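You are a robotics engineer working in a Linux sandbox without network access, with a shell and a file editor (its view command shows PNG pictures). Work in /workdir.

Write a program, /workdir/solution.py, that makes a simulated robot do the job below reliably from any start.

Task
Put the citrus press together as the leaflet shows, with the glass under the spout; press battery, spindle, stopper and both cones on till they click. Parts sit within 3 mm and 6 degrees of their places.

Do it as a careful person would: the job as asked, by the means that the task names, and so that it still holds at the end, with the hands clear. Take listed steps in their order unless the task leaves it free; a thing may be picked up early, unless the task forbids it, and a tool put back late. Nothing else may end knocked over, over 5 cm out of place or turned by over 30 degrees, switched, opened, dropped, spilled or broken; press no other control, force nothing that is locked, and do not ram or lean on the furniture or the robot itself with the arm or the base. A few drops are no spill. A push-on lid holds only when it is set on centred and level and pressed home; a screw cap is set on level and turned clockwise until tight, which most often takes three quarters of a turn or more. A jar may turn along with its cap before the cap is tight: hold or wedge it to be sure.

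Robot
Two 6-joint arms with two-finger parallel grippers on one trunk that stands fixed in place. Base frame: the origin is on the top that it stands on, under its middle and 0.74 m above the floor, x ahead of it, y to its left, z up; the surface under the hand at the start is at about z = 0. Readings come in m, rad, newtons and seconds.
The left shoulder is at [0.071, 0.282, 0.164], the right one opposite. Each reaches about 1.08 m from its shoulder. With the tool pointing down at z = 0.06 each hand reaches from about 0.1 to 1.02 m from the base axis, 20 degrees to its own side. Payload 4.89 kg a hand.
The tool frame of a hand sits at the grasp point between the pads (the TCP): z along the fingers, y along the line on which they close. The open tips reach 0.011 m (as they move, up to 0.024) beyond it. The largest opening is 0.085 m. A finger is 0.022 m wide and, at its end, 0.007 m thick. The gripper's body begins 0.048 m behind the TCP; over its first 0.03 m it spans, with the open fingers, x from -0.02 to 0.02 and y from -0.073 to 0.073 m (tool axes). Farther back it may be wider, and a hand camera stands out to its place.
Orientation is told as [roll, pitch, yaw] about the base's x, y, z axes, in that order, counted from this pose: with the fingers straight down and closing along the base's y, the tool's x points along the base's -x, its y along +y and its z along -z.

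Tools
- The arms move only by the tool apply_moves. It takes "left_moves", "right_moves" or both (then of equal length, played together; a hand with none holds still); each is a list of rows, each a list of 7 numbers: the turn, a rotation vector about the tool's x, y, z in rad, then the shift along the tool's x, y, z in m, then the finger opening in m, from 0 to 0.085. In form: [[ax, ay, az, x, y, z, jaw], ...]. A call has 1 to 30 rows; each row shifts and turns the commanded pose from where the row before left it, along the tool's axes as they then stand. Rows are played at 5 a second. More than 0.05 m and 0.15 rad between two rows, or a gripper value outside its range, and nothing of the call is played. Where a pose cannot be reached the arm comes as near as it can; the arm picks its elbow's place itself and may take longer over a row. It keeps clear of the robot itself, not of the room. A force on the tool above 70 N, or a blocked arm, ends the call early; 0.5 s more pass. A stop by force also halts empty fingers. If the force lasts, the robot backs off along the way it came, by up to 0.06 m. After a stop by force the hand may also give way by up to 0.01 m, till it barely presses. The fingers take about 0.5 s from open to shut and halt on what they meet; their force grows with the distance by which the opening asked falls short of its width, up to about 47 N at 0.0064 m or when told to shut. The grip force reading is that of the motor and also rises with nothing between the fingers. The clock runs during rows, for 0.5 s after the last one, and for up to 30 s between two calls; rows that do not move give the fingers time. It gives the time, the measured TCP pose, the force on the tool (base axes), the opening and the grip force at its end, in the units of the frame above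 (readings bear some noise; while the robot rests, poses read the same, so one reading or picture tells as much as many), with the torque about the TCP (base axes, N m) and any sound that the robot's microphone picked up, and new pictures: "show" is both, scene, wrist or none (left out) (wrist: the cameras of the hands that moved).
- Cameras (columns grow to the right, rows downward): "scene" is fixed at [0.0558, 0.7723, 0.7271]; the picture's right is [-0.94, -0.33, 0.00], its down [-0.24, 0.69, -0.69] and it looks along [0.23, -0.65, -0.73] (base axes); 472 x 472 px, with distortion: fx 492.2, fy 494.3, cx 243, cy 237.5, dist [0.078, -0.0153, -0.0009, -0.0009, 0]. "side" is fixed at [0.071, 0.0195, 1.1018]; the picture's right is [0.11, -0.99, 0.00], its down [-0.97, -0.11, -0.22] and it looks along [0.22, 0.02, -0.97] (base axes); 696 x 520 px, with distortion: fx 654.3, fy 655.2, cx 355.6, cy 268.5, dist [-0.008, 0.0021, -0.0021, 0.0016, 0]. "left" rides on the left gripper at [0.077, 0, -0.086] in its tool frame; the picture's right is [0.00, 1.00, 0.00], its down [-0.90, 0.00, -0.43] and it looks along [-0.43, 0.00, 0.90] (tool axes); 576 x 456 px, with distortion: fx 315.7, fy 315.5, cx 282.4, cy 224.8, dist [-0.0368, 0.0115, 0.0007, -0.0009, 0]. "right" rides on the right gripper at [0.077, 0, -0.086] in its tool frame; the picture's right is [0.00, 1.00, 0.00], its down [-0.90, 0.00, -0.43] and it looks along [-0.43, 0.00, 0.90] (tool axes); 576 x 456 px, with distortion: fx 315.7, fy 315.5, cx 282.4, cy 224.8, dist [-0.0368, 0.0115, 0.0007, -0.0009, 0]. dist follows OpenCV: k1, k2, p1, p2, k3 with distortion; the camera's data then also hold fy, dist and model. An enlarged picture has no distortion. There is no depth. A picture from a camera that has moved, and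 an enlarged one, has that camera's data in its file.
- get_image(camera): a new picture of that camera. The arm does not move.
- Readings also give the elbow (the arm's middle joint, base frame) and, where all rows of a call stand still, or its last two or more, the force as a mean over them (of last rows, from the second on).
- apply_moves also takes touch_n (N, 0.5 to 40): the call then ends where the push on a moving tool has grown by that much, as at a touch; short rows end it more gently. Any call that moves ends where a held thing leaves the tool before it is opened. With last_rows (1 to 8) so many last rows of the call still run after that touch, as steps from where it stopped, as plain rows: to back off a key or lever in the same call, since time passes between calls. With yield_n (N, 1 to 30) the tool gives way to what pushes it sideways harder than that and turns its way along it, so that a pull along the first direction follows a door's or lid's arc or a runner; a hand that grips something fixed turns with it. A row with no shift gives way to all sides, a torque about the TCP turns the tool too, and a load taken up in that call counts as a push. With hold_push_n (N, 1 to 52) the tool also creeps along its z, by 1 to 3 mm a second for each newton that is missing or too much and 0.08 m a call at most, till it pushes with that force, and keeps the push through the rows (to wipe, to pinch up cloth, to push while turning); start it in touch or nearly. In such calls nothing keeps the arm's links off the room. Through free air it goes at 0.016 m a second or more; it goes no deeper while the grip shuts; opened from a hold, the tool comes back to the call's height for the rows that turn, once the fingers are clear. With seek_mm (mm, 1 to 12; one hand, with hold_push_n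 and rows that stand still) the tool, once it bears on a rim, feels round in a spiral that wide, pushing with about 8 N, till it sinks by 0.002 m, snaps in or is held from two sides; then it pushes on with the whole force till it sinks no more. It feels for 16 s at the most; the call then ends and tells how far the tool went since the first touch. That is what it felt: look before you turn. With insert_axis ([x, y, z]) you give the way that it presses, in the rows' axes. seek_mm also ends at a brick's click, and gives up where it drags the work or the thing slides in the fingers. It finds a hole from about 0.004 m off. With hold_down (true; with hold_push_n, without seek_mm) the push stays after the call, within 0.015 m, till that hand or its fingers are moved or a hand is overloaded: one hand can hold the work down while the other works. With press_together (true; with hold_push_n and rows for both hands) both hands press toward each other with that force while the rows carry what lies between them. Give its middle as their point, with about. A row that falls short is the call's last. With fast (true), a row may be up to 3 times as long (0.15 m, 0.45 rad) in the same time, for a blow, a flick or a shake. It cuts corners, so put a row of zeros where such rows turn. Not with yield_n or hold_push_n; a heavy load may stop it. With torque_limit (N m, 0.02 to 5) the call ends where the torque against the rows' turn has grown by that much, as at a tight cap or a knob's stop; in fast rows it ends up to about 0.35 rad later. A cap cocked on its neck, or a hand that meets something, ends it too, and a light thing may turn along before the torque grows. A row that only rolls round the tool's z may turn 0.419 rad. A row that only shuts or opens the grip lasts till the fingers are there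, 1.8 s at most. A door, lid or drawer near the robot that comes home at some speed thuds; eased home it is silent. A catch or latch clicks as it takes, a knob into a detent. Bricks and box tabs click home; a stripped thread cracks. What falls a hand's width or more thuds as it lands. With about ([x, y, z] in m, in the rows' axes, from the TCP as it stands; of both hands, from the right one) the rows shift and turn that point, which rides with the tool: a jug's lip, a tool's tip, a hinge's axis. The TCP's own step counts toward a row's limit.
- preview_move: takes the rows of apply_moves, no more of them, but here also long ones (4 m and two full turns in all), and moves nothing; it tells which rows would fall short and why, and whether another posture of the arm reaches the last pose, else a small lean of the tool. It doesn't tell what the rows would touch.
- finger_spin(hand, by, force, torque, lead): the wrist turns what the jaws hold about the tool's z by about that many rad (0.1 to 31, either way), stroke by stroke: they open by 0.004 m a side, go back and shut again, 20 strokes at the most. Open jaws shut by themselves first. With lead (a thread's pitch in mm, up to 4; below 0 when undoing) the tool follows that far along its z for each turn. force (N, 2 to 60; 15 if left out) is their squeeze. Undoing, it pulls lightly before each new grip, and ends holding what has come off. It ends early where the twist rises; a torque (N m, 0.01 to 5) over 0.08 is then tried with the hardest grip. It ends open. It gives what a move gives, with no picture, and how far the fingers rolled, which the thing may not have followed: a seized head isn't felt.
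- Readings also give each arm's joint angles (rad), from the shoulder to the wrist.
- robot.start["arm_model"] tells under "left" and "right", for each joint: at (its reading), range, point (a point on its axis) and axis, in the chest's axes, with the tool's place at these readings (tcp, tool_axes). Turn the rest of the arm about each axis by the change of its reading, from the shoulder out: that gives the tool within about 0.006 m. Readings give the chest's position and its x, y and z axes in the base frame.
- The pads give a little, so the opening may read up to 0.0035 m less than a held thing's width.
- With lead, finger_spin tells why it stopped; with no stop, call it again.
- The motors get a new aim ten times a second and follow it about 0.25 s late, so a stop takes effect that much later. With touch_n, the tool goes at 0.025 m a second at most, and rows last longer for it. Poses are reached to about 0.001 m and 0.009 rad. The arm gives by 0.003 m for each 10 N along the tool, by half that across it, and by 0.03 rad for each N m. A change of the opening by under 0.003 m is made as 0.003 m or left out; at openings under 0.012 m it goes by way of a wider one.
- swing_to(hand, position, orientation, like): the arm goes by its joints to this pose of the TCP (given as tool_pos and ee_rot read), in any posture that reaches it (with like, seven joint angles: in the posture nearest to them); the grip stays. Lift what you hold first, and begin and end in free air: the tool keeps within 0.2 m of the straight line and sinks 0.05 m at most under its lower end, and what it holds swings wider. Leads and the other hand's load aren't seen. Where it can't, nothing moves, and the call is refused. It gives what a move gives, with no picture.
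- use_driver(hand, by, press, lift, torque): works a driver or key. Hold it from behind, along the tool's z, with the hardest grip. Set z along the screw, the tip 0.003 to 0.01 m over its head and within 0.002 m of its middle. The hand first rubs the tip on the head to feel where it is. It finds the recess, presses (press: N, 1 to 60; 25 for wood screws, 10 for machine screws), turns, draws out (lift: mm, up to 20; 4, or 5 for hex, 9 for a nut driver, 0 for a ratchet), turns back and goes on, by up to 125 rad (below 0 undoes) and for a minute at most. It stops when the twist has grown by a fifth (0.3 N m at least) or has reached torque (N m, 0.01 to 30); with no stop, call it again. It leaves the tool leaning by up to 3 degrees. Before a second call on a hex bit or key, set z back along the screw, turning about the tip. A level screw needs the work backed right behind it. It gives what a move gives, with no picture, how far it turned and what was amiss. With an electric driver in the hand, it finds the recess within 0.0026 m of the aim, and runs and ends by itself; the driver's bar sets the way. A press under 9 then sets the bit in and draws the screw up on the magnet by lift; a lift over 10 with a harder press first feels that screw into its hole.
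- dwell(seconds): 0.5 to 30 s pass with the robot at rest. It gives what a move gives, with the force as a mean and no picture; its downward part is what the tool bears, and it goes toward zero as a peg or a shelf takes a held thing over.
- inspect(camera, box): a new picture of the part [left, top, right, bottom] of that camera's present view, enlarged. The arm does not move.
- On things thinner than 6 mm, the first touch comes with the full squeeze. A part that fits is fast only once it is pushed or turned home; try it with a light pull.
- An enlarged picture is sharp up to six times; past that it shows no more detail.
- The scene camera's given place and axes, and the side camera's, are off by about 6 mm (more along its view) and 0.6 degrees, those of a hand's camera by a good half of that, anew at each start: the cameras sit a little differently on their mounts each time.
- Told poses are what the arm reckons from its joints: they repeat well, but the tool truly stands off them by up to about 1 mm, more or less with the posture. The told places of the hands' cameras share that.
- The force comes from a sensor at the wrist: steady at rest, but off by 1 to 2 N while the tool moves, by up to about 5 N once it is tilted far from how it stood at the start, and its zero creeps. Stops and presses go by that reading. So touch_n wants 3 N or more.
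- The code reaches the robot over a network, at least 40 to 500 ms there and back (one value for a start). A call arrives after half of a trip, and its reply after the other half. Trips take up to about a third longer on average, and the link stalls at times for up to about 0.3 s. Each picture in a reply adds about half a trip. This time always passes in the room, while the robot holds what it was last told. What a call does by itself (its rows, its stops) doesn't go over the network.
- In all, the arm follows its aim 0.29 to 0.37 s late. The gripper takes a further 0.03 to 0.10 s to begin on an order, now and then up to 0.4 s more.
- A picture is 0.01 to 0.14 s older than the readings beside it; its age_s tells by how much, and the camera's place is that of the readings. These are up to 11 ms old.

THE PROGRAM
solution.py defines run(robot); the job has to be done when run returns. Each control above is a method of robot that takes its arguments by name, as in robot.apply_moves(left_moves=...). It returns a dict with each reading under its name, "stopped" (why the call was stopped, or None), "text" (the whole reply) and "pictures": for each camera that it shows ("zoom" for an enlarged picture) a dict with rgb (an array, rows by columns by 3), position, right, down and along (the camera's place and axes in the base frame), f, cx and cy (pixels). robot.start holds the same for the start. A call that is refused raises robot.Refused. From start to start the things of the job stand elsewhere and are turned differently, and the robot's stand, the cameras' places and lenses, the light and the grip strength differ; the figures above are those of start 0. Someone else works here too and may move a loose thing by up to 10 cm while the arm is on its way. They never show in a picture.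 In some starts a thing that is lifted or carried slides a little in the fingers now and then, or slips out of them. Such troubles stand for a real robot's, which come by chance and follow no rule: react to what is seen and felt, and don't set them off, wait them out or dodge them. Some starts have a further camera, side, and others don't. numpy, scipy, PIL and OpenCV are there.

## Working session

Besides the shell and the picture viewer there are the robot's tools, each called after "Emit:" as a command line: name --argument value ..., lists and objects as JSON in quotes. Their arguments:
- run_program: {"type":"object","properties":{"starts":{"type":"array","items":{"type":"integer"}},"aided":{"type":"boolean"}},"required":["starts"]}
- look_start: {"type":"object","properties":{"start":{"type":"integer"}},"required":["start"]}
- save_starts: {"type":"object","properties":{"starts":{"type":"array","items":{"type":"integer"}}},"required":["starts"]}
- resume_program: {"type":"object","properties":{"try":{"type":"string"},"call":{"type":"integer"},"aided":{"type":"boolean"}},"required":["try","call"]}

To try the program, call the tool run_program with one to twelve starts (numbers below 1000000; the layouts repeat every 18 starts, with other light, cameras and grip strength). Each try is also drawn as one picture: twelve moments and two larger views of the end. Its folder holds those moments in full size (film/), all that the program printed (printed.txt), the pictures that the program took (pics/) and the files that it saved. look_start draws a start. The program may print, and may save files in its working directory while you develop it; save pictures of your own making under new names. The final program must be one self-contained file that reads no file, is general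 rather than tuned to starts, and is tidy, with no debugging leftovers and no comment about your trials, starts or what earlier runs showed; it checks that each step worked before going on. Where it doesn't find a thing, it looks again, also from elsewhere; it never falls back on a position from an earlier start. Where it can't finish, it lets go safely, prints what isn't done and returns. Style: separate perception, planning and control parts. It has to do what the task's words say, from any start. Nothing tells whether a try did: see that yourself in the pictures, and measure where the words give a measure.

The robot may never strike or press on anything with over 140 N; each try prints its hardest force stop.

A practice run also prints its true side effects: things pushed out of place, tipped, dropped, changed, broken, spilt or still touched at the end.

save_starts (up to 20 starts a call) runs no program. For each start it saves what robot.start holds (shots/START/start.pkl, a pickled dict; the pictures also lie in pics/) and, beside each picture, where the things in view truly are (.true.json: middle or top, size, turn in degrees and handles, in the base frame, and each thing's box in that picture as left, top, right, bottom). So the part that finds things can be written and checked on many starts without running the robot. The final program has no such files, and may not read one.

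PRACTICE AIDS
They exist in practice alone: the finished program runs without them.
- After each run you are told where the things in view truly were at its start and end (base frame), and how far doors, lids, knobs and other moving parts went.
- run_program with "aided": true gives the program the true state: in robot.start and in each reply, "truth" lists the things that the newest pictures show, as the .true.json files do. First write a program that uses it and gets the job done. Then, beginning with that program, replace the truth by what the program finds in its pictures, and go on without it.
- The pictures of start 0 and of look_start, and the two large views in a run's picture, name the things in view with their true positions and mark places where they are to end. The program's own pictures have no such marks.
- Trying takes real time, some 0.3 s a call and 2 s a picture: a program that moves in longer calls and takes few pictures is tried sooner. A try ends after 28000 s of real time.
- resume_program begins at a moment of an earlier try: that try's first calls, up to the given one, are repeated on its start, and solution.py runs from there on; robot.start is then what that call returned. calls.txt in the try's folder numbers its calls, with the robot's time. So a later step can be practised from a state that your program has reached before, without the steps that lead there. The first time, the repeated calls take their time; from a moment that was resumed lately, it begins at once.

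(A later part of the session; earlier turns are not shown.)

View /tmp/m_side1.png

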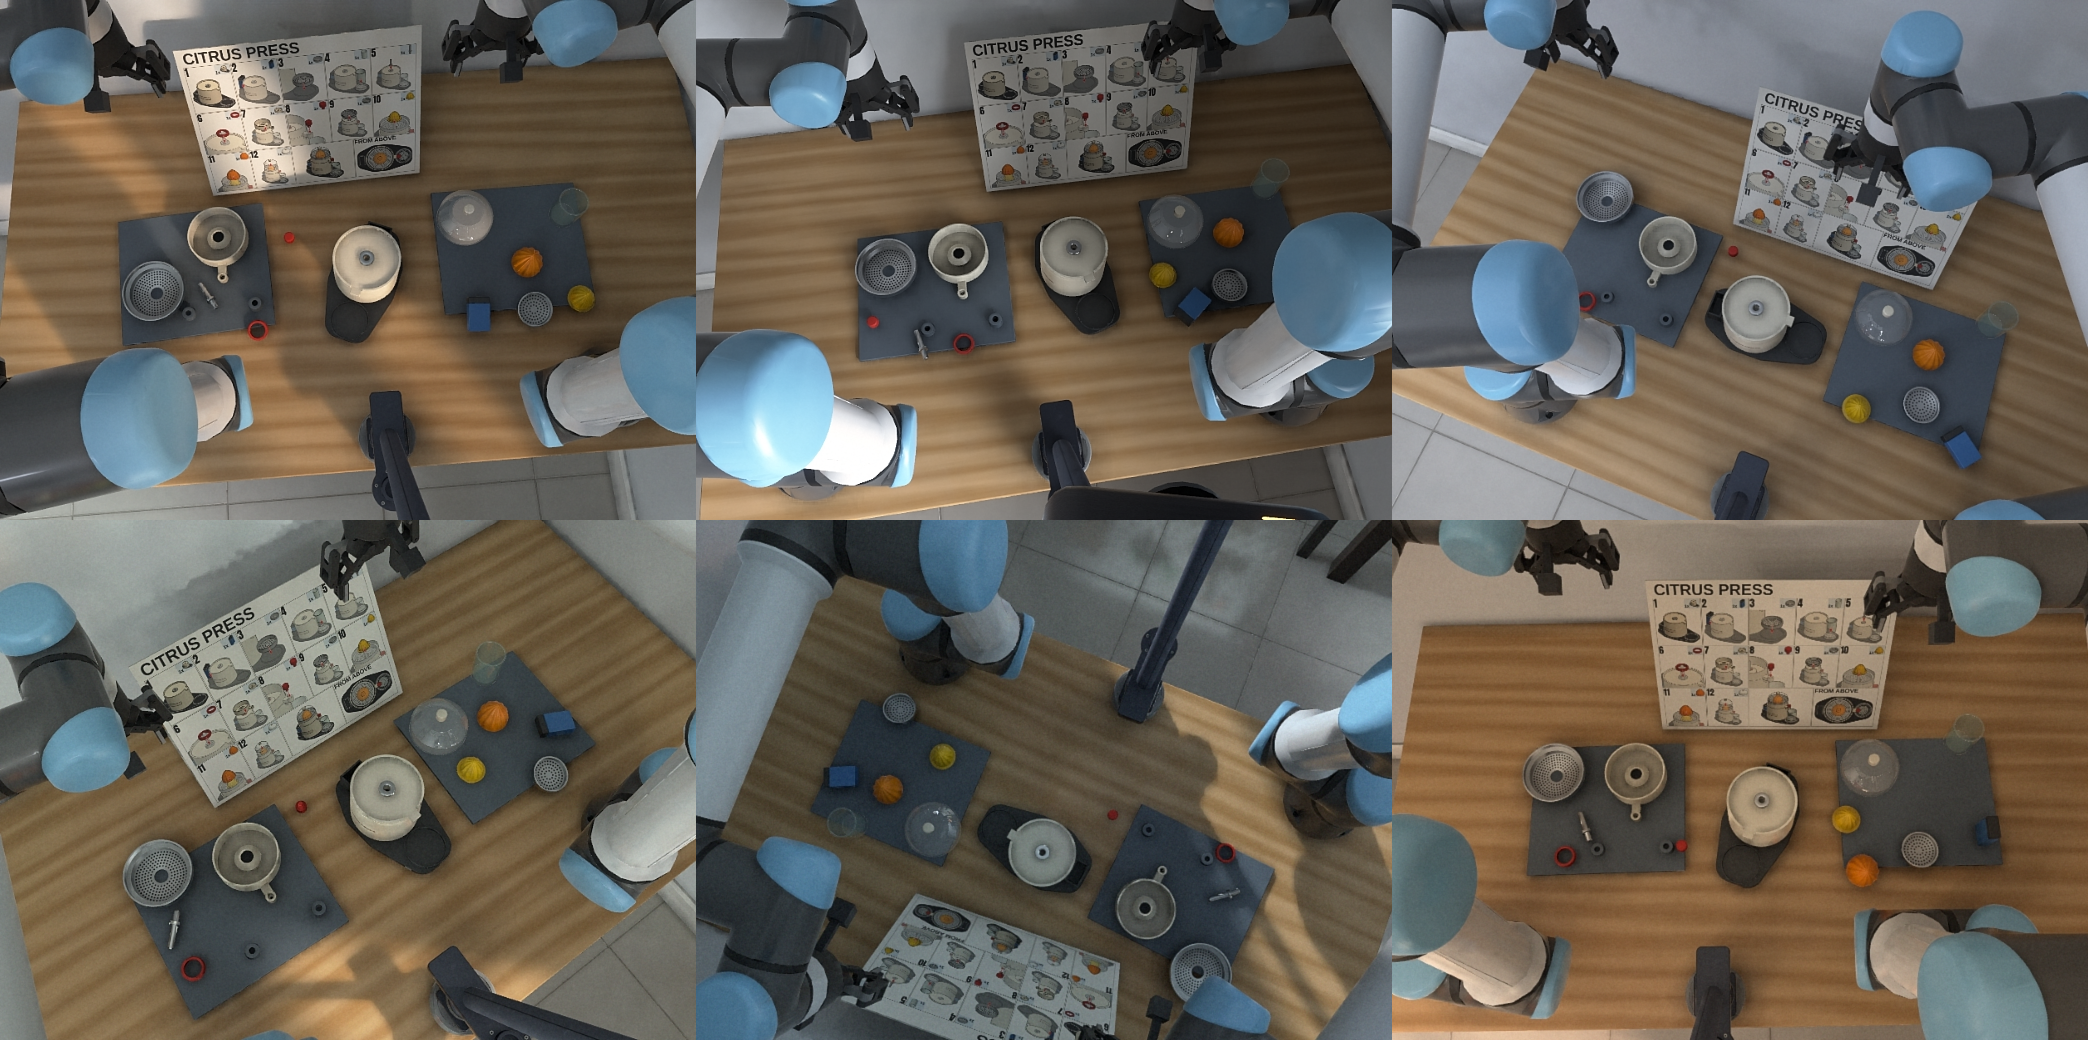

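```bash
cd /workdir; python3 -c "
import pickle
for i in range(18):
  d=pickle.load(open(f'shots/{i}/start.pkl','rb'));P=d['pictures']
  print(i,d['left_tool_pos'],d['right_tool_pos'],d['left_ee_rot'],d['right_ee_rot'],d['chest position'], [ (c,P[c]['position'].round(2).tolist(),P[c]['f']) for c in ('scene','side') if c in P], P['left']['f'],P['right']['f'],d['arm_model']['left']['point'][0],d['left_joint angles'])
"
cat > solution.py <<'E'
import numpy as np
from PIL import Image
def run(robot):
    # leaflet close-ups from the side camera
    k=0
    for r in range(3):
        for c in range(4):
            x0=245+c*58; y0=35+r*50
            res=robot.inspect(camera='side',box=[x0,y0,x0+80,y0+60])
            p=res['pictures']['zoom']
            print(p['rgb'].shape,{k:v for k,v in p.items() if k!='rgb'})
    print(res['text'])
E
```

```text
0 [0.5005, 0.3205, 0.2818] [0.5506, -0.1077, 0.3159] [0.0, 0.0, 0.0] [0.0, 0.0, 0.0] [-0.0001, 0.0, 0.1641] [('scene', [0.06, 0.77, 0.73], 492.2), ('side', [0.07, 0.02, 1.1], 654.3)] 315.7 315.7 [0.06, 0.42, 0.0] [-0.08, -0.133, 0.0, 1.861, 1.73, 1.571, -0.08]
1 [0.6319, 0.4688, 0.2921] [0.5553, -0.0804, 0.373] [0.0, 0.0, 0.0] [0.0, 0.0, -0.002] [0.0, -0.0, 0.1639] [('scene', [-0.08, 0.01, 0.85], 172.3), ('side', [0.2, -0.05, 1.19], 556.7)] 315.7 315.7 [0.06, 0.42, 0.0] [-0.321, 0.164, 0.0, 1.532, 1.696, 1.571, -0.321]
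2 [0.5302, 0.1807, 0.3478] [0.5075, -0.2392, 0.3709] [0.0, 0.002, 0.0] [0.0, 0.0, 0.0] [-0.0, -0.0, 0.164] [('scene', [0.16, 0.87, 1.08], 637.0), ('side', [-0.03, -0.08, 1.12], 619.1)] 315.7 315.7 [0.06, 0.42, 0.0] [0.215, 0.044, 0.0, 1.524, 1.567, 1.571, 0.215]
3 [0.5244, 0.2902, 0.2779] [0.5327, -0.1764, 0.3859] [0.0, 0.0, 0.0] [0.0, 0.0, 0.0] [-0.0001, -0.0001, 0.1639] [('scene', [0.13, 0.62, 0.85], 466.2), ('side', [-0.08, 0.25, 1.4], 705.2)] 315.7 315.7 [0.06, 0.42, 0.0] [-0.009, -0.054, 0.0, 1.801, 1.747, 1.571, -0.009]
4 [0.5072, 0.2399, 0.3823] [0.5365, -0.1653, 0.2793] [0.0, 0.0, 0.0] [-0.002, 0.0, 0.0] [-0.0, 0.0002, 0.1641] [('scene', [0.07, 0.73, 0.72], 413.5), ('side', [0.07, 0.24, 1.1], 578.9)] 315.7 315.7 [0.06, 0.42, 0.0] [0.101, -0.065, 0.0, 1.543, 1.478, 1.571, 0.101]
5 [0.473, 0.0434, 0.3863] [0.2599, -0.7725, 0.3691] [0.0, 0.0, 0.0] [0.002, 0.0, 0.0] [0.0001, 0.0001, 0.1639] [('scene', [0.48, 0.87, 1.0], 637.0), ('side', [-0.13, -0.29, 1.52], 705.2)] 315.7 315.7 [0.06, 0.42, 0.0] [0.497, 0.126, 0.0, 1.337, 1.461, 1.571, 0.497]
6 [0.5129, 0.3498, 0.3572] [0.5291, -0.1859, 0.3345] [0.002, 0.0, 0.0] [0.0, 0.0, 0.0] [0.0001, 0.0001, 0.1641] [('scene', [0.15, 0.8, 1.24], 618.5), ('side', [-0.0, 0.05, 1.12], 598.2)] 315.7 315.7 [0.06, 0.42, 0.0] [-0.143, -0.126, 0.0, 1.662, 1.536, 1.573, -0.143]
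7 [0.5158, 0.2209, 0.2858] [0.5502, -0.2829, 0.3005] [0.0, 0.0, 0.0] [0.0, 0.0, 0.0] [0.0, 0.0001, 0.164] [('scene', [-0.29, -0.65, 0.74], 387.8), ('side', [-0.09, 0.03, 1.08], 593.9)] 315.7 315.7 [0.06, 0.42, 0.0] [0.14, -0.019, 0.0, 1.747, 1.728, 1.571, 0.14]
8 [0.5345, 0.4792, 0.3346] [0.4743, -0.0277, 0.3631] [0.0, 0.0, 0.0] [0.0, 0.0, 0.0] [-0.0001, 0.0, 0.1638] [('scene', [0.39, 0.93, 0.66], 438.4), ('side', [0.01, -0.01, 1.14], 606.9)] 315.7 315.7 [0.06, 0.42, 0.0] [-0.408, -0.077, 0.0, 1.677, 1.6, 1.571, -0.408]
9 [0.5178, 0.2157, 0.2929] [0.5273, -0.1908, 0.3576] [0.0, 0.0, 0.0] [0.0, 0.0, 0.0] [0.0, -0.0, 0.164] [('scene', [0.22, 0.7, 0.71], 486.4), ('side', [0.04, 0.18, 1.05], 624.2)] 315.7 315.7 [0.06, 0.42, 0.0] [0.15, -0.012, 0.0, 1.721, 1.707, 1.571, 0.15]
10 [0.5757, 0.1647, 0.2833] [0.6043, -0.2419, 0.3555] [0.0, 0.0, 0.0] [0.0, 0.0, 0.0] [0.0, 0.0, 0.1642] [('scene', [-0.1, -0.01, 0.84], 182.5), ('side', [0.37, -0.03, 1.14], 572.7)] 315.7 315.7 [0.06, 0.42, 0.0] [0.225, 0.169, 0.0, 1.548, 1.719, 1.571, 0.225]
11 [0.5917, 0.1918, 0.341] [0.4801, -0.2903, 0.3859] [0.0, -0.001, 0.0] [0.002, 0.002, -0.002] [-0.0001, 0.0, 0.1639] [('scene', [0.23, 0.73, 0.72], 574.3), ('side', [0.01, -0.06, 1.11], 611.5)] 315.7 315.7 [0.06, 0.42, 0.0] [0.171, 0.168, 0.0, 1.403, 1.571, 1.571, 0.171]
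12 [0.478, 0.2939, 0.3803] [0.5368, -0.1625, 0.3078] [0.0, -0.002, 0.0] [0.0, 0.0, -0.002] [0.0001, -0.0001, 0.1639] [('scene', [0.16, 0.84, 0.71], 479.6), ('side', [0.0, 0.22, 1.1], 588.5)] 315.7 315.7 [0.06, 0.42, 0.0] [-0.019, -0.178, 0.0, 1.648, 1.471, 1.571, -0.019]
13 [0.5035, 0.2477, 0.3137] [0.541, -0.146, 0.3516] [0.0, 0.0, 0.0] [0.0, 0.0, 0.004] [-0.0003, -0.0, 0.164] [('scene', [-0.09, -0.01, 0.84], 192.3), ('side', [0.12, -0.0, 1.15], 465.5)] 315.7 315.7 [0.06, 0.42, 0.0] [0.086, -0.08, 0.0, 1.733, 1.653, 1.571, 0.086]
14 [0.5326, 0.1754, 0.3584] [0.5749, -0.2811, 0.3239] [-0.002, 0.0, 0.0] [0.002, 0.002, -0.002] [0.0, 0.0, 0.1641] [('scene', [0.19, 0.96, 1.5], 637.0), ('side', [0.05, 0.02, 1.08], 464.8)] 315.7 315.7 [0.06, 0.42, 0.0] [0.222, 0.054, 0.0, 1.485, 1.539, 1.569, 0.223]
15 [0.5102, 0.2331, 0.3843] [0.5525, -0.2857, 0.3726] [0.0, 0.0, 0.0] [0.0, 0.0, 0.0] [-0.0001, 0.0002, 0.164] [('scene', [0.13, 0.73, 0.67], 478.7), ('side', [0.04, -0.08, 1.12], 596.6)] 315.7 315.7 [0.06, 0.42, 0.0] [0.115, -0.051, 0.0, 1.524, 1.473, 1.571, 0.115]
16 [0.5278, 0.1903, 0.368] [0.5174, -0.2164, 0.383] [0.0, 0.0, 0.0] [0.0, 0.0, 0.0] [-0.0001, -0.0001, 0.1639] [('scene', [0.54, 0.69, 0.69], 523.1), ('side', [-0.04, -0.0, 1.1], 608.2)] 315.7 315.7 [0.06, 0.42, 0.0] [0.197, 0.028, 0.0, 1.487, 1.517, 1.571, 0.195]
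17 [0.5294, 0.3658, 0.2799] [0.4586, -0.1218, 0.3758] [0.0, 0.0, 0.0] [0.0, 0.0, 0.0] [0.0001, -0.0001, 0.1639] [('scene', [0.18, 0.97, 1.08], 637.0), ('side', [0.07, -0.0, 1.12], 689.4)] 315.7 315.7 [0.06, 0.42, 0.0] [-0.173, -0.079, 0.0, 1.817, 1.738, 1.571, -0.173]
```

Emit:
run_program --starts '[11]'

```text
start 11: the program ran to its end; ended at 7 s after 12 calls; force stops 0; side effects: none; picture: runs/002_start11/film.png
truly, at the start (base frame, m): citrus press base middle [0.297, -0.076, 0.053], turned 158.0 degrees; drip dish middle [0.243, -0.37, 0.015], turned -127.0 degrees; juice glass middle [0.455, -0.466, 0.044], turned 130.0 degrees; seal ring middle [0.243, 0.276, 0.013], turned 138.0 degrees; juice collector middle [0.38, 0.15, 0.025], turned -179.0 degrees; pulp sieve middle [0.4, 0.305, 0.022], turned -108.0 degrees; dust cover middle [0.402, -0.291, 0.039], turned -90.0 degrees; battery middle [0.27, -0.489, 0.04], turned -90.0 degrees; drive spindle middle [0.298, 0.243, 0.016], turned 23.0 degrees; spout stopper middle [0.257, 0.062, 0.02], turned -90.0 degrees; small cone middle [0.305, -0.242, 0.027], turned 92.0 degrees; large cone middle [0.204, -0.265, 0.03], turned -136.0 degrees; citrus press leaflet middle [0.587, -0.107, 0.133], turned -91.0 degrees; citrus press parts board middle [0.34, -0.377, 0.004], turned -90.0 degrees; citrus press parts board middle [0.338, 0.204, 0.011], turned -89.0 degrees
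truly, at the end (base frame, m): citrus press base middle [0.297, -0.076, 0.053], turned 158.0 degrees; drip dish middle [0.243, -0.37, 0.015], turned -127.0 degrees; juice glass middle [0.455, -0.466, 0.044], turned 130.0 degrees; seal ring middle [0.243, 0.276, 0.013], turned 138.0 degrees; juice collector middle [0.38, 0.15, 0.025], turned -179.0 degrees; pulp sieve middle [0.4, 0.305, 0.022], turned -108.0 degrees; dust cover middle [0.402, -0.291, 0.039], turned -90.0 degrees; battery middle [0.27, -0.489, 0.04], turned -90.0 degrees; drive spindle middle [0.298, 0.243, 0.016], turned 23.0 degrees; spout stopper middle [0.257, 0.062, 0.02], turned -90.0 degrees; small cone middle [0.305, -0.242, 0.027], turned 92.0 degrees; large cone middle [0.204, -0.265, 0.03], turned -136.0 degrees; citrus press leaflet middle [0.587, -0.107, 0.133], turned -91.0 degrees; citrus press parts board middle [0.34, -0.377, 0.004], turned -90.0 degrees; citrus press parts board middle [0.338, 0.204, 0.011], turned -89.0 degrees
([-0.0193, -0.9998,  0.    ]), 'down': array([-0.9498,  0.0183, -0.3122]), 'along': array([ 0.3121, -0.006 , -0.95  ]), 'f': 5280.7, 'cx': -42.9, 'cy': 2010.6, 'age_s': 0.111}
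(517, 696, 3) {'position': array([ 0.0118, -0.0589,  1.1079]), 'right': array([-0.0193, -0.9998,  0.    ]), 'down': array([-0.9498,  0.0183, -0.3122]), 'along': array([ 0.3121, -0.006 , -0.95  ]), 'f': 5288.1, 'cx': -544.4, 'cy': 2012.6, 'age_s': 0.107}
(517, 696, 3) {'position': array([ 0.0118, -0.0589,  1.1079]), 'right': array([-0.0193, -0.9998,  0.    ]), 'down': array([-0.9498,  0.0183, -0.3122]), 'along': array([ 0.3121, -0.006 , -0.95  ]), 'f': 5280.7, 'cx': 958.2, 'cy': 1581.0, 'age_s': 0.099}
(517, 696, 3) {'position': array([ 0.0118, -0.0589,  1.1079]), 'right': array([-0.0193, -0.9998,  0.    ]), 'down': array([-0.9498,  0.0183, -0.3122]), 'along': array([ 0.3121, -0.006 , -0.95  ]), 'f': 5280.7, 'cx': 457.1, 'cy': 1581.0, 'age_s': 0.107}
(517, 696, 3) {'position': array([ 0.0118, -0.0589,  1.1079]), 'right': array([-0.0193, -0.9998,  0.    ]), 'down': array([-0.9498,  0.0183, -0.3122]), 'along': array([ 0.3121, -0.006 , -0.95  ]), 'f': 5280.7, 'cx': -43.2, 'cy': 1580.3, 'age_s': 0.112}
(517, 696, 3) {'position': array([ 0.0118, -0.0589,  1.1079]), 'right': array([-0.0193, -0.9998,  0.    ]), 'down': array([-0.9498,  0.0183, -0.3122]), 'along': array([ 0.3121, -0.006 , -0.95  ]), 'f': 5288.1, 'cx': -544.4, 'cy': 1581.8, 'age_s': 0.091}
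(517, 696, 3) {'position': array([ 0.0118, -0.0589,  1.1079]), 'right': array([-0.0193, -0.9998,  0.    ]), 'down': array([-0.9498,  0.0183, -0.3122]), 'along': array([ 0.3121, -0.006 , -0.95  ]), 'f': 5280.7, 'cx': 958.2, 'cy': 1150.7, 'age_s': 0.1}
(517, 696, 3) {'position': array([ 0.0118, -0.0589,  1.1079]), 'right': array([-0.0193, -0.9998,  0.    ]), 'down': array([-0.9498,  0.0183, -0.3122]), 'along': array([ 0.3121, -0.006 , -0.95  ]), 'f': 5288.1, 'cx': 457.2, 'cy': 1151.6, 'age_s': 0.095}
(517, 696, 3) {'position': array([ 0.0118, -0.0589,  1.1079]), 'right': array([-0.0193, -0.9998,  0.    ]), 'down': array([-0.9498,  0.0183, -0.3122]), 'along': array([ 0.3121, -0.006 , -0.95  ]), 'f': 5280.7, 'cx': -43.6, 'cy': 1150.0, 'age_s': 0.084}
(517, 696, 3) {'position': array([ 0.0118, -0.0589,  1.1079]), 'right': array([-0.0193, -0.9998,  0.    ]), 'down': array([-0.9498,  0.0183, -0.3122]), 'along': array([ 0.3121, -0.006 , -0.95  ]), 'f': 5288.1, 'cx': -545.2, 'cy': 1150.9, 'age_s': 0.086}
8.65 times; it has an f, cx and cy of its own
```

```bash
cd /workdir; ls runs/002_start11 runs/002_start11/pics; cat runs/002_start11/calls.txt | head -5; python3 -c "
from PIL import Image
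import glob
fs=sorted(glob.glob('runs/002_start11/pics/*zoom*.png'))
print(fs)
ims=[Image.open(f) for f in fs]
w,h=ims[0].size
M=Image.new('RGB',(int(501.3*3+w),int(430.3*2+h)))
for k,im in enumerate(ims): M.paste(im,(int((k%4)*501.3),int((k//4)*430.3)))
M.save('/tmp/leaf.png')
"
```

```text
runs/002_start11:
calls.txt
film
film.png
pics
printed.txt
solution.py

runs/002_start11/pics:
000_left.json
000_left.png
000_right.json
000_right.png
000_scene.json
000_scene.png
000_side.json
000_side.png
001_zoom.json
001_zoom.png
002_zoom.json
002_zoom.png
003_zoom.json
003_zoom.png
004_zoom.json
004_zoom.png
005_zoom.json
005_zoom.png
006_zoom.json
006_zoom.png
007_zoom.json
007_zoom.png
008_zoom.json
008_zoom.png
009_zoom.json
009_zoom.png
011_zoom.json
011_zoom.png
012_zoom.json
012_zoom.png
013_zoom.json
013_zoom.png
1 0.2 s inspect
2 0.8 s inspect
3 1.4 s inspect
4 2.0 s inspect
5 2.6 s inspect
['runs/002_start11/pics/001_zoom.png', 'runs/002_start11/pics/002_zoom.png', 'runs/002_start11/pics/003_zoom.png', 'runs/002_start11/pics/004_zoom.png', 'runs/002_start11/pics/005_zoom.png', 'runs/002_start11/pics/006_zoom.png', 'runs/002_start11/pics/007_zoom.png', 'runs/002_start11/pics/008_zoom.png', 'runs/002_start11/pics/009_zoom.png', 'runs/002_start11/pics/011_zoom.png', 'runs/002_start11/pics/012_zoom.png', 'runs/002_start11/pics/013_zoom.png']
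```

View /tmp/leaf.png

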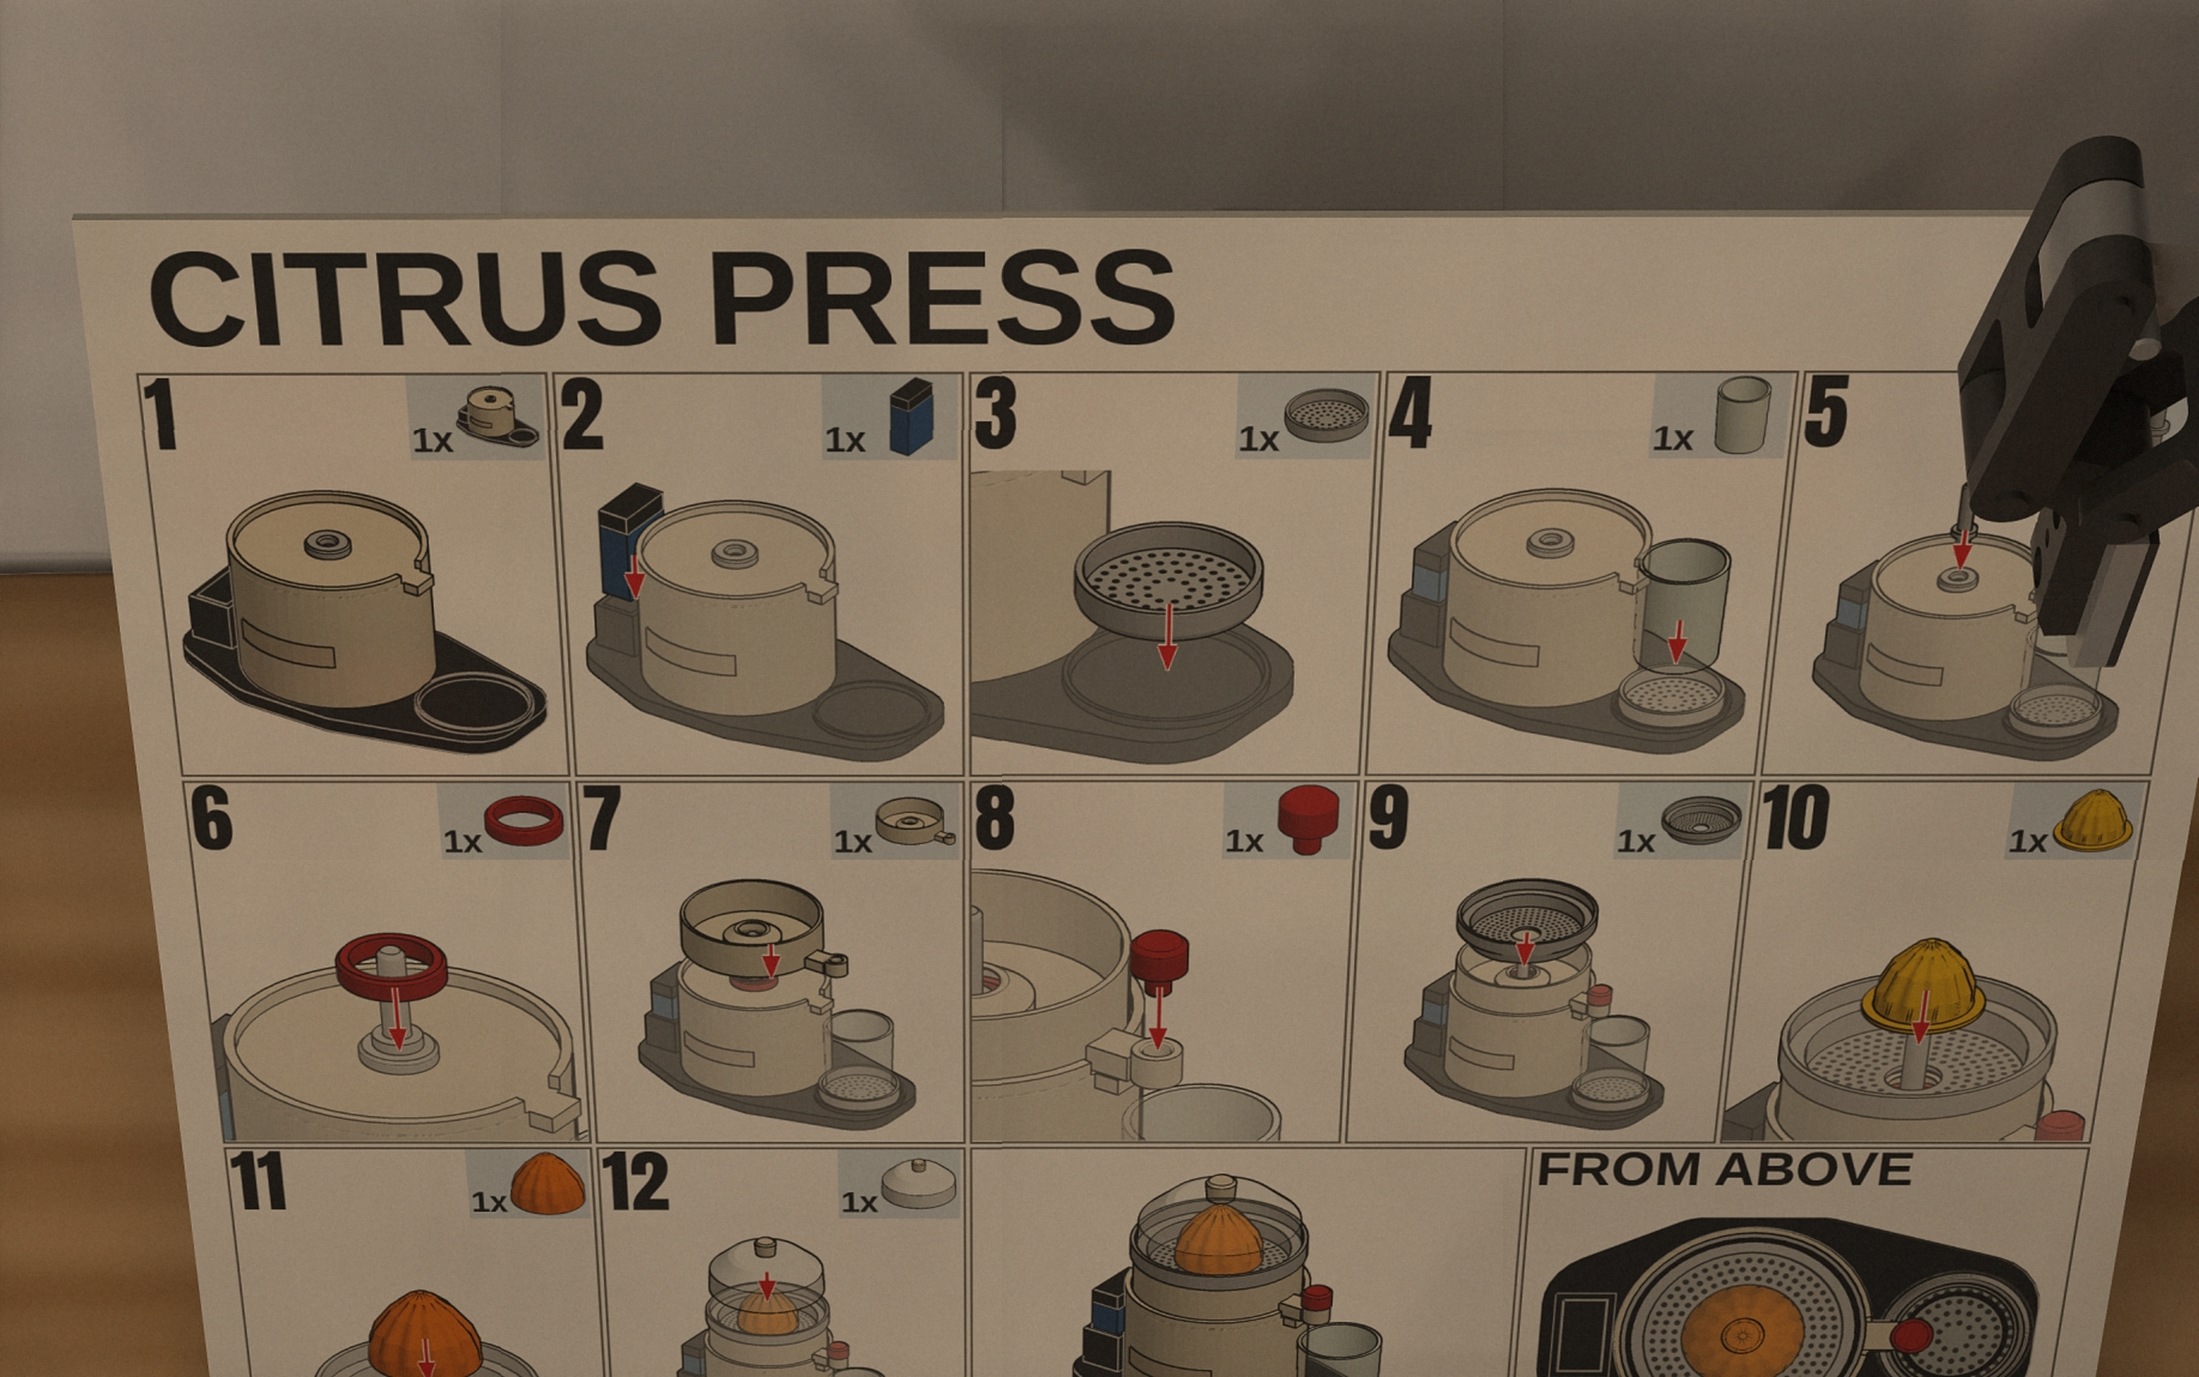

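```bash
mkdir -p /workdir/dev && cd /workdir/dev
cat > lib0.py <<'E'
import numpy as np, cv2, math, pickle, json
from scipy.spatial.transform import Rotation as Rot
DOWN = np.diag([-1.0, 1.0, -1.0])
def rot(v): return Rot.from_rotvec(np.asarray(v,float)).as_matrix()
def rotvec(R): return Rot.from_matrix(R).as_rotvec()
def rz(a): return rot([0,0,a])
def unit(v): v=np.asarray(v,float); return v/np.linalg.norm(v)
def frame(p,R):
    T=np.eye(4); T[:3,:3]=R; T[:3,3]=p; return T
def inv(T): return frame(-T[:3,:3].T@T[:3,3],T[:3,:3].T)
def wrap(a): return (a+np.pi)%(2*np.pi)-np.pi
def pose_of(r,h): return frame(r[h+'_tool_pos'],Rot.from_euler('xyz',r[h+'_ee_rot']).as_matrix()@DOWN)
L1,L2,D4,D5,D6=0.425,0.392,0.127,0.1,0.242
LO=np.array([-2.967,-1.658,0.035,-1.152,-2.967,-3.054]);HI=np.array([2.967,1.955,2.862,4.765,2.967,3.054])
def fk(h,q):
    s=1 if h=='right' else -1
    B=np.array([0.06,-0.42*s,0.164]); az=s*q[0]
    r=np.array([np.cos(az),np.sin(az),0]); z=np.array([0,0,1.]); t=np.cross(z,r); n=s*t
    d=lambda a: r*np.sin(a)+z*np.cos(a)
    e=B+L1*d(q[1]); w1=e+L2*d(q[1]+q[2]); w2=w1+D4*n
    a=q[1]+q[2]-q[3]+np.pi/2; u=d(a); w3=w2+D5*u
    tz=n*np.cos(q[4])+d(a+np.pi/2)*np.sin(q[4])
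    x0=-u; y0=np.cross(tz,x0); c,sn=np.cos(q[5]),s*np.sin(q[5])
    tx=x0*c+y0*sn
    return frame(w3+D6*tz,np.stack([tx,np.cross(tz,tx),tz],1))
def ik(h,T):
    s=1 if h=='right' else -1
    B=np.array([0.06,-0.42*s,0.164]); tz=T[:3,2]; w3=T[:3,3]-D6*tz-B
    rho=np.hypot(w3[0],w3[1])
    if rho<D4+0.005: return None
    az=np.arctan2(w3[1],w3[0])-s*np.arcsin(D4/rho)
    r=np.array([np.cos(az),np.sin(az),0]); z=np.array([0,0,1.]); n=s*np.cross(z,r)
    q5=np.arccos(np.clip(tz@n,-1,1)); a=np.arctan2(tz@r,tz@z)-np.pi/2
    u=r*np.sin(a)+z*np.cos(a); w=w3-D5*u; pr,pz=w@r,w[2]
    c=(pr*pr+pz*pz-L1*L1-L2*L2)/(2*L1*L2)
    if abs(c)>1: return None
    q3=np.arccos(c); q2=np.arctan2(pr,pz)-np.arctan2(L2*np.sin(q3),L1+L2*np.cos(q3))
    q4=wrap(q2+q3+np.pi/2-a-1.8)+1.8
    x0=-u; y0=np.cross(tz,x0); q6=s*np.arctan2(T[:3,0]@y0,T[:3,0]@x0)
    q=np.array([s*az,q2,q3,q4,q5,q6])
    return q if np.all(q>LO+0.03) and np.all(q<HI-0.03) else None
CAMP=np.array([0.077,0,-0.086]); ca=np.arctan2(0.431,0.902)
CAMR=np.array([[0,1,0],[-np.cos(ca),0,-np.sin(ca)],[-np.sin(ca),0,np.cos(ca)]]).T
CAM=frame(CAMP,CAMR)
class Arm:
    def __init__(s,robot,h):
        s.robot=robot;s.h=h;s.take(robot.start);s.jaw=0.085
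    def take(s,r):
        s.r=r;s.T=pose_of(r,s.h);s.q=np.delete(np.array(r[s.h+'_joint angles']),2);return r
    def play(s,Ts,jaw=None,**kw):
        if jaw is not None: s.jaw=jaw
        cur=s.T;rows=[]
        for T in Ts:
            D=inv(cur)@T; rows.append([*map(float,rotvec(D[:3,:3])),*map(float,D[:3,3]),s.jaw]);cur=T
        for i in range(0,len(rows),30):
            r=s.take(s.robot.apply_moves(**{s.h+'_moves':rows[i:i+30]},**kw))
            if r['stopped']: print('STOP',r['stopped']);break
        return r
    def line(s,T,step=0.04,jaw=None,**kw):
        D=inv(s.T)@T;v=rotvec(D[:3,:3]);n=int(max(1,np.ceil(np.linalg.norm(D[:3,3])/step),np.ceil(np.linalg.norm(v)/0.13)))
        return s.play([s.T@frame(D[:3,3]*k/n,rot(v*k/n)) for k in range(1,n+1)],jaw,**kw)
    def joint(s,T,jaw=None,**kw):
        q=ik(s.h,T)
        if q is None: print('no ik');return None
        n=1
        while True:
            Ts=[fk(s.h,s.q+(q-s.q)*k/n) for k in range(1,n)]+[T]
            Ds=[inv(a)@b for a,b in zip([s.T]+Ts,Ts)]
            if all(np.linalg.norm(D[:3,3])<0.045 and np.linalg.norm(rotvec(D[:3,:3]))<0.14 for D in Ds):break
            n+=1
        return s.play(Ts,jaw,**kw)
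def view_pose(target,az,el,dist,up=0.25):
    """tool pose whose camera sees target from azimuth az, elevation el; target 'up' rad above the picture's middle"""
    d=-np.array([np.cos(az)*np.cos(el),np.sin(az)*np.cos(el),np.sin(el)])
    right=np.array([np.sin(az),-np.cos(az),0])
    down=np.cross(d,right); R=np.stack([right,down,d],1)@rot([-up,0,0])
    return frame(np.asarray(target)-dist*d,R)@inv(CAM)
def project(p,X):
    R=np.stack([p['right'],p['down'],p['along']]);Y=(np.atleast_2d(X)-p['position'])@R.T
    x,y=Y[:,0]/Y[:,2],Y[:,1]/Y[:,2]
    if p.get('dist') is not None:
        k1,k2,p1,p2,k3=p['dist'];r2=x*x+y*y;g=1+k1*r2+k2*r2*r2+k3*r2**3
        x,y=x*g+2*p1*x*y+p2*(r2+2*x*x),y*g+p1*(r2+2*y*y)+2*p2*x*y
    return np.stack([p['f']*x+p['cx'],p.get('fy',p['f'])*y+p['cy']],1)
E
cat > t.py <<'E'
from lib0 import *
for i in range(18):
    d=pickle.load(open(f'../shots/{i}/start.pkl','rb'))
    for h in ('left','right'):
        q=np.delete(np.array(d['arm_model'][h]['at']),2);T=pose_of(d,h)
        F=fk(h,q); 
        if i<6: print(i,h,((F-T)[:3,3]*1000).round(1),rotvec(F[:3,:3].T@T[:3,:3]).round(4),(ik(h,T)-q).round(3))
p=d['pictures']['left'];T=pose_of(d,'left')
print(inv(T)@frame(p['position'],np.stack([p['right'],p['down'],p['along']],1)),CAM)
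E
python3 t.py
```

```text
0 left [-0.6  7.1  0.1] [-0.0001  0.0009 -0.0004] [ 0.017  0.006 -0.005 -0.     0.     0.017]
0 right [ 2.3 -6.6  0.2] [-0.0001  0.0002 -0.    ] [ 0.012  0.004 -0.004 -0.001 -0.     0.012]
1 left [-2.2  6.7  0.1] [-0.0004 -0.0001  0.0004] [ 0.013  0.004 -0.004 -0.     0.     0.012]
1 right [ 2.6 -6.4  0. ] [ 0.0003 -0.0007 -0.0003] [ 0.012  0.003 -0.004 -0.     0.001  0.012]
2 left [ 1.7  6.7 -0.1] [0.0007 0.0011 0.0002] [ 0.013  0.004 -0.005 -0.002 -0.001  0.013]
2 right [ 0.5 -7.1  0.2] [ 0.0002 -0.0002  0.0002] [ 0.015  0.005 -0.004  0.001  0.     0.016]
3 left [-0.   7.1 -0. ] [-0.0003  0.0004  0.0002] [ 0.015  0.005 -0.005 -0.     0.     0.015]
3 right [ 1.4 -6.7 -0. ] [ 0.0002 -0.0008 -0.0002] [ 0.013  0.004 -0.004  0.001  0.     0.013]
4 left [ 0.6  7.1 -0.1] [-0.0001 -0.0004 -0.0003] [ 0.015  0.005 -0.005  0.001  0.     0.016]
4 right [ 1.7 -6.8  0.1] [ 0.0009  0.0006 -0.0002] [ 0.014  0.005 -0.005 -0.001  0.001  0.013]
5 left [3.2 6.1 0.2] [-0.0001  0.0002  0.0004] [ 0.013  0.004 -0.004 -0.    -0.     0.012]
5 right [-6.7 -1.2 -0.1] [-0.0004 -0.0008 -0.0007] [ 0.017  0.006 -0.004  0.001 -0.001  0.017]
[[-4.000e-04 -9.029e-01 -4.298e-01  7.720e-02]
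 [ 1.000e+00  5.000e-04 -1.900e-03 -9.000e-04]
 [ 1.900e-03 -4.298e-01  9.029e-01 -8.510e-02]
 [ 0.000e+00  0.000e+00  0.000e+00  1.000e+00]] [[ 0.         -0.90228652 -0.43113691  0.077     ]
 [ 1.          0.          0.          0.        ]
 [ 0.         -0.43113691  0.90228652 -0.086     ]
 [ 0.          0.          0.          1.        ]]
```

```bash
cd /workdir/dev && sed -i 's/0.392,0.127,/0.392,0.134,/' lib0.py && cat > t.py <<'E'
from lib0 import *
np.set_printoptions(suppress=True,linewidth=150)
for i in range(12):
    d=pickle.load(open(f'../shots/{i}/start.pkl','rb'))
    for h in ('left','right'):
        q=np.delete(np.array(d['arm_model'][h]['at']),2);T=pose_of(d,h)
        F=fk(h,q); p=d['pictures'][h]
        C=frame(p['position'],np.stack([p['right'],p['down'],p['along']],1))
        E=inv(T)@C; E2=inv(F)@C
        print(i,h,((F-T)[:3,3]*1000).round(1),(E[:3,3]*1000).round(1),(rotvec(CAMR.T@E[:3,:3])*1000).round(1),(E2[:3,3]*1000).round(1),(rotvec(CAMR.T@E2[:3,:3])*1000).round(1),p['f'],p['cx'],p['cy'],p['dist'][:2],p['rgb'].shape)
E
python3 t.py
```

```text
0 left [-0.1  0.2  0.1] [ 75.9   0.1 -85.4] [-0.4 -0.1 -0.5] [ 75.8  -0.1 -85.4] [ 0.5  0.1 -0.8] 315.7 282.4 224.8 [-0.0368  0.0115] (456, 576, 3)
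0 right [ 0.  -0.   0.2] [ 76.3  -0.3 -85.9] [ 0.4  0.2 -0.8] [ 76.3  -0.3 -85.8] [ 0.6  0.3 -0.7] 315.7 282.4 224.8 [-0.0368  0.0115] (456, 576, 3)
1 left [0.  0.  0.1] [ 77.8   0.7 -85.2] [ 0.5 -1.7 -0.7] [ 77.8   0.6 -85.1] [ 0.4 -1.5 -0.3] 315.7 282.4 224.8 [-0.0368  0.0115] (456, 576, 3)
1 right [0.  0.1 0. ] [ 77.    0.7 -86.1] [ 1.1 -1.6  0. ] [ 77.1   0.6 -86. ] [ 0.4 -1.8 -0.4] 315.7 282.4 224.8 [-0.0368  0.0115] (456, 576, 3)
2 left [ 0.2 -0.1 -0.1] [ 77.5   0.2 -85.2] [0.1 1.  0.4] [ 77.6   0.4 -85.4] [1.1 0.3 0.2] 315.7 282.4 224.8 [-0.0368  0.0115] (456, 576, 3)
2 right [-0.2 -0.1  0.2] [ 77.    0.4 -85.8] [ 1.3  0.9 -0.3] [ 76.8   0.6 -85.6] [ 1.1  0.7 -0.2] 315.7 282.4 224.8 [-0.0368  0.0115] (456, 576, 3)
3 left [ 0.1  0.1 -0. ] [ 75.8   0.1 -85.3] [ 0.6 -1.   0.7] [ 75.8  -0.  -85.3] [ 0.9 -0.8  1. ] 315.7 282.4 224.8 [-0.0368  0.0115] (456, 576, 3)
3 right [-0.2  0.2 -0. ] [ 76.5  -0.4 -85.9] [ 1.7 -0.5  1.2] [ 76.4  -0.5 -85.8] [ 0.9 -0.6  1. ] 315.7 282.4 224.8 [-0.0368  0.0115] (456, 576, 3)
4 left [-0.1  0.1 -0.1] [ 74.4  -0.2 -82.4] [0.6 0.6 1.2] [ 74.3  -0.4 -82.4] [0.3 0.9 0.9] 315.7 282.4 224.8 [-0.0368  0.0115] (456, 576, 3)
4 right [0.  0.  0.1] [ 76.4  -0.9 -85.7] [-0.2  1.8  1.4] [ 76.4  -0.8 -85.7] [0.4 1.1 0.8] 315.7 282.4 224.8 [-0.0368  0.0115] (456, 576, 3)
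5 left [-0.1 -0.1  0.2] [ 75.6  -0.1 -85.4] [-0.5  0.4  0.3] [ 75.5  -0.  -85.3] [-0.3  0.3  0.7] 315.7 282.4 224.8 [-0.0368  0.0115] (456, 576, 3)
5 right [ 0.1  0.1 -0.1] [ 76.2  -0.1 -85.8] [ 0.3 -0.4  1.2] [ 76.4  -0.3 -85.8] [-0.6  0.2  0.7] 315.7 282.4 224.8 [-0.0368  0.0115] (456, 576, 3)
6 left [-0.1  0.2  0. ] [ 78.    0.7 -85.2] [ 1.  -1.1 -0.3] [ 77.9   0.4 -85.2] [ 0.7 -0.2  0.1] 315.7 282.4 224.8 [-0.0368  0.0115] (456, 576, 3)
6 right [ 0.1 -0.   0.1] [ 77.    0.5 -85.7] [0.8 0.4 0.5] [ 77.1   0.6 -85.6] [ 0.7 -0.3  0.2] 315.7 282.4 224.8 [-0.0368  0.0115] (456, 576, 3)
7 left [0.  0.  0.1] [ 77.7   1.1 -85.4] [-0.2 -1.1  0.7] [ 77.7   1.1 -85.3] [-0.2 -1.1  0.9] 315.7 282.4 224.8 [-0.0368  0.0115] (456, 576, 3)
7 right [-0.1  0.1 -0. ] [ 76.9   0.8 -85.5] [-0.5 -0.8  0.6] [ 76.8   0.7 -85.5] [-0.2 -0.8  0.8] 315.7 282.4 224.8 [-0.0368  0.0115] (456, 576, 3)
8 left [ 0.   0.  -0.2] [ 77.9   0.4 -85. ] [1.6 1.8 0.5] [ 77.9   0.4 -85.3] [ 1.9  1.3 -0.2] 315.7 282.4 224.8 [-0.0368  0.0115] (456, 576, 3)
8 right [-0.3 -0.1  0.2] [ 77.2   0.4 -86.1] [2.5 1.2 0.3] [ 77.    0.5 -85.9] [1.8 1.5 0. ] 315.7 282.4 224.8 [-0.0368  0.0115] (456, 576, 3)
9 left [-0.1  0.1  0.1] [ 77.2   1.2 -85.3] [ 3.   1.5 -0.3] [ 77.2   1.2 -85.1] [ 2.2  0.8 -0.5] 315.7 282.4 224.8 [-0.0368  0.0115] (456, 576, 3)
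9 right [-0.1  0.  -0.1] [ 76.5   0.8 -85.9] [ 2.5  1.2 -0.8] [ 76.4   0.8 -85.9] [ 2.   1.  -0.5] 315.7 282.4 224.8 [-0.0368  0.0115] (456, 576, 3)
10 left [-0.1 -0.1  0.1] [ 77.7  -0.8 -85.5] [0.4 0.4 1.5] [ 77.6  -0.7 -85.5] [0.7 1.  2. ] 315.7 282.4 224.8 [-0.0368  0.0115] (456, 576, 3)
10 right [ 0.1 -0.1  0.3] [ 77.3  -0.1 -86. ] [-0.2  1.6  1.7] [ 77.3   0.1 -85.8] [0.5 1.3 1.9] 315.7 282.4 224.8 [-0.0368  0.0115] (456, 576, 3)
11 left [0.1 0.1 0. ] [ 77.7   0.3 -85.4] [ 4.3 -0.2  0.7] [ 77.9   0.2 -85.3] [ 3.3 -0.2  0.7] 315.7 282.4 224.8 [-0.0368  0.0115] (456, 576, 3)
11 right [-0.1 -0.1  0. ] [ 77.4   0.2 -85.7] [2.6 0.6 0.2] [ 77.2   0.3 -85.8] [3.  0.1 0.5] 315.7 282.4 224.8 [-0.0368  0.0115] (456, 576, 3)
```

```bash
cd /workdir/dev && cat > ex1.py <<'E'
def safe(h,T):
    q=ik(h,T)
    if q is None or q[2]>2.6 or q[4]<0.3 or q[4]>2.8: return False
    P=np.array([[0,0,0.02],[0,.07,0],[0,-.07,0],[.09,0,-.08],[0,0,-.12],[0,0,-.24],[0,0,-.3]])@T[:3,:3].T+T[:3,3]
    if (P[:,2]<0.125).any() or ((P[:,0]>0.46)&(P[:,2]<0.33)).any() or (P[:,0]<0.1).any(): return False
    for s in (1,-1):
        if (np.hypot(P[:,0]-.06,P[:,1]-.42*s)<0.2).any(): return False
    return True
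def run(robot):
    A={h:Arm(robot,h) for h in ('left','right')}
    truth={'base':[0.311,0.065,0.053],'dish':[0.268,-0.252,0.015],'glass':[0.462,-0.337,0.044],'ring':[0.234,0.41,0.013],'collector':[0.378,0.302,0.025],
     'sieve':[0.446,0.465,0.022],'cover':[0.402,-0.141,0.039],'battery':[0.221,-0.337,0.018],'spindle':[0.246,0.479,0.016],'stopper':[0.431,0.178,0.012],'small':[0.222,-0.144,0.027],'large':[0.365,-0.242,0.032],
     'bay':[0.311,0.16,0.04],'recess':[0.311,-0.01,0.01],'top':[0.311,0.08,0.1]}
    size=dict(base=.15,dish=.045,glass=.055,ring=.03,collector=.09,sieve=.07,cover=.07,battery=.05,spindle=.04,stopper=.025,small=.04,large=.042,bay=.05,recess=.06,top=.08)
    out=[]
    def home(h,park):
        s=1 if h=='left' else -1
        A[h].joint(frame([0.3,0.72*s,0.42] if park else [0.4,0.15*s,0.42],DOWN))
    for h,o,names in (('left','right',['base','top','bay','recess','collector','sieve','ring','spindle','stopper']),('right','left',['base','bay','recess','dish','glass','cover','battery','small','large'])):
        home(o,True);home(h,False);a=A[h]
        for n in names:
            X=np.array(truth[n])
            for el,dist,azs in ((88,.25,[180]),(50,.25,[180,90,270,135,225,45,315]),(22,.34,[180,90,270,135,225,110,250,70,290])):
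                cnt=0
                for az in azs:
                    T=view_pose(X,np.radians(az),np.radians(el),dist+(0.08 if n=='base' else 0),0.2)
                    if not safe(h,T): continue
                    q=ik(h,T)
                    ok=all(safe(h,fk(h,a.q+(q-a.q)*k/12)) for k in range(1,12))
                    if not ok:
                        Tm=frame([0.4,0.15*(1 if h=='left' else -1),0.42],DOWN);qm=ik(h,Tm)
                        if not all(safe(h,fk(h,qm+(q-qm)*k/12)) and safe(h,fk(h,qm+(a.q-qm)*k/12)) for k in range(1,12)): continue
                        a.joint(Tm)
                    a.joint(T); r=a.take(robot.dwell(seconds=0.5))
                    p=robot.get_image(camera=h)['pictures'][h]
                    c=project(p,X)[0];w=max(48,p['f']*size[n]/np.linalg.norm(X-p['position'])*1.26);hh=w*456/576
                    box=[int(max(0,c[0]-w)),int(max(0,c[1]-hh)),int(min(576,c[0]+w)),int(min(456,c[1]+hh))]
                    z=robot.inspect(camera=h,box=box)['pictures']['zoom']
                    out.append(dict(h=h,n=n,el=el,az=az,T=a.T,Tc=T,full=p,zoom=z,box=box));print(h,n,el,az,(inv(T)@a.T)[:3,3].round(4),rotvec((inv(T)@a.T)[:3,:3]).round(4))
                    cnt+=1
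                    if cnt>=(3 if n in('base',) else 2 if el==22 or n in ('battery','collector','top','spindle','bay') else 1):break
        home(h,False)
    pickle.dump(out,open('ex1.pkl','wb'))
E
cat lib0.py ex1.py > ../solution.py
```

```text
(no output)
```

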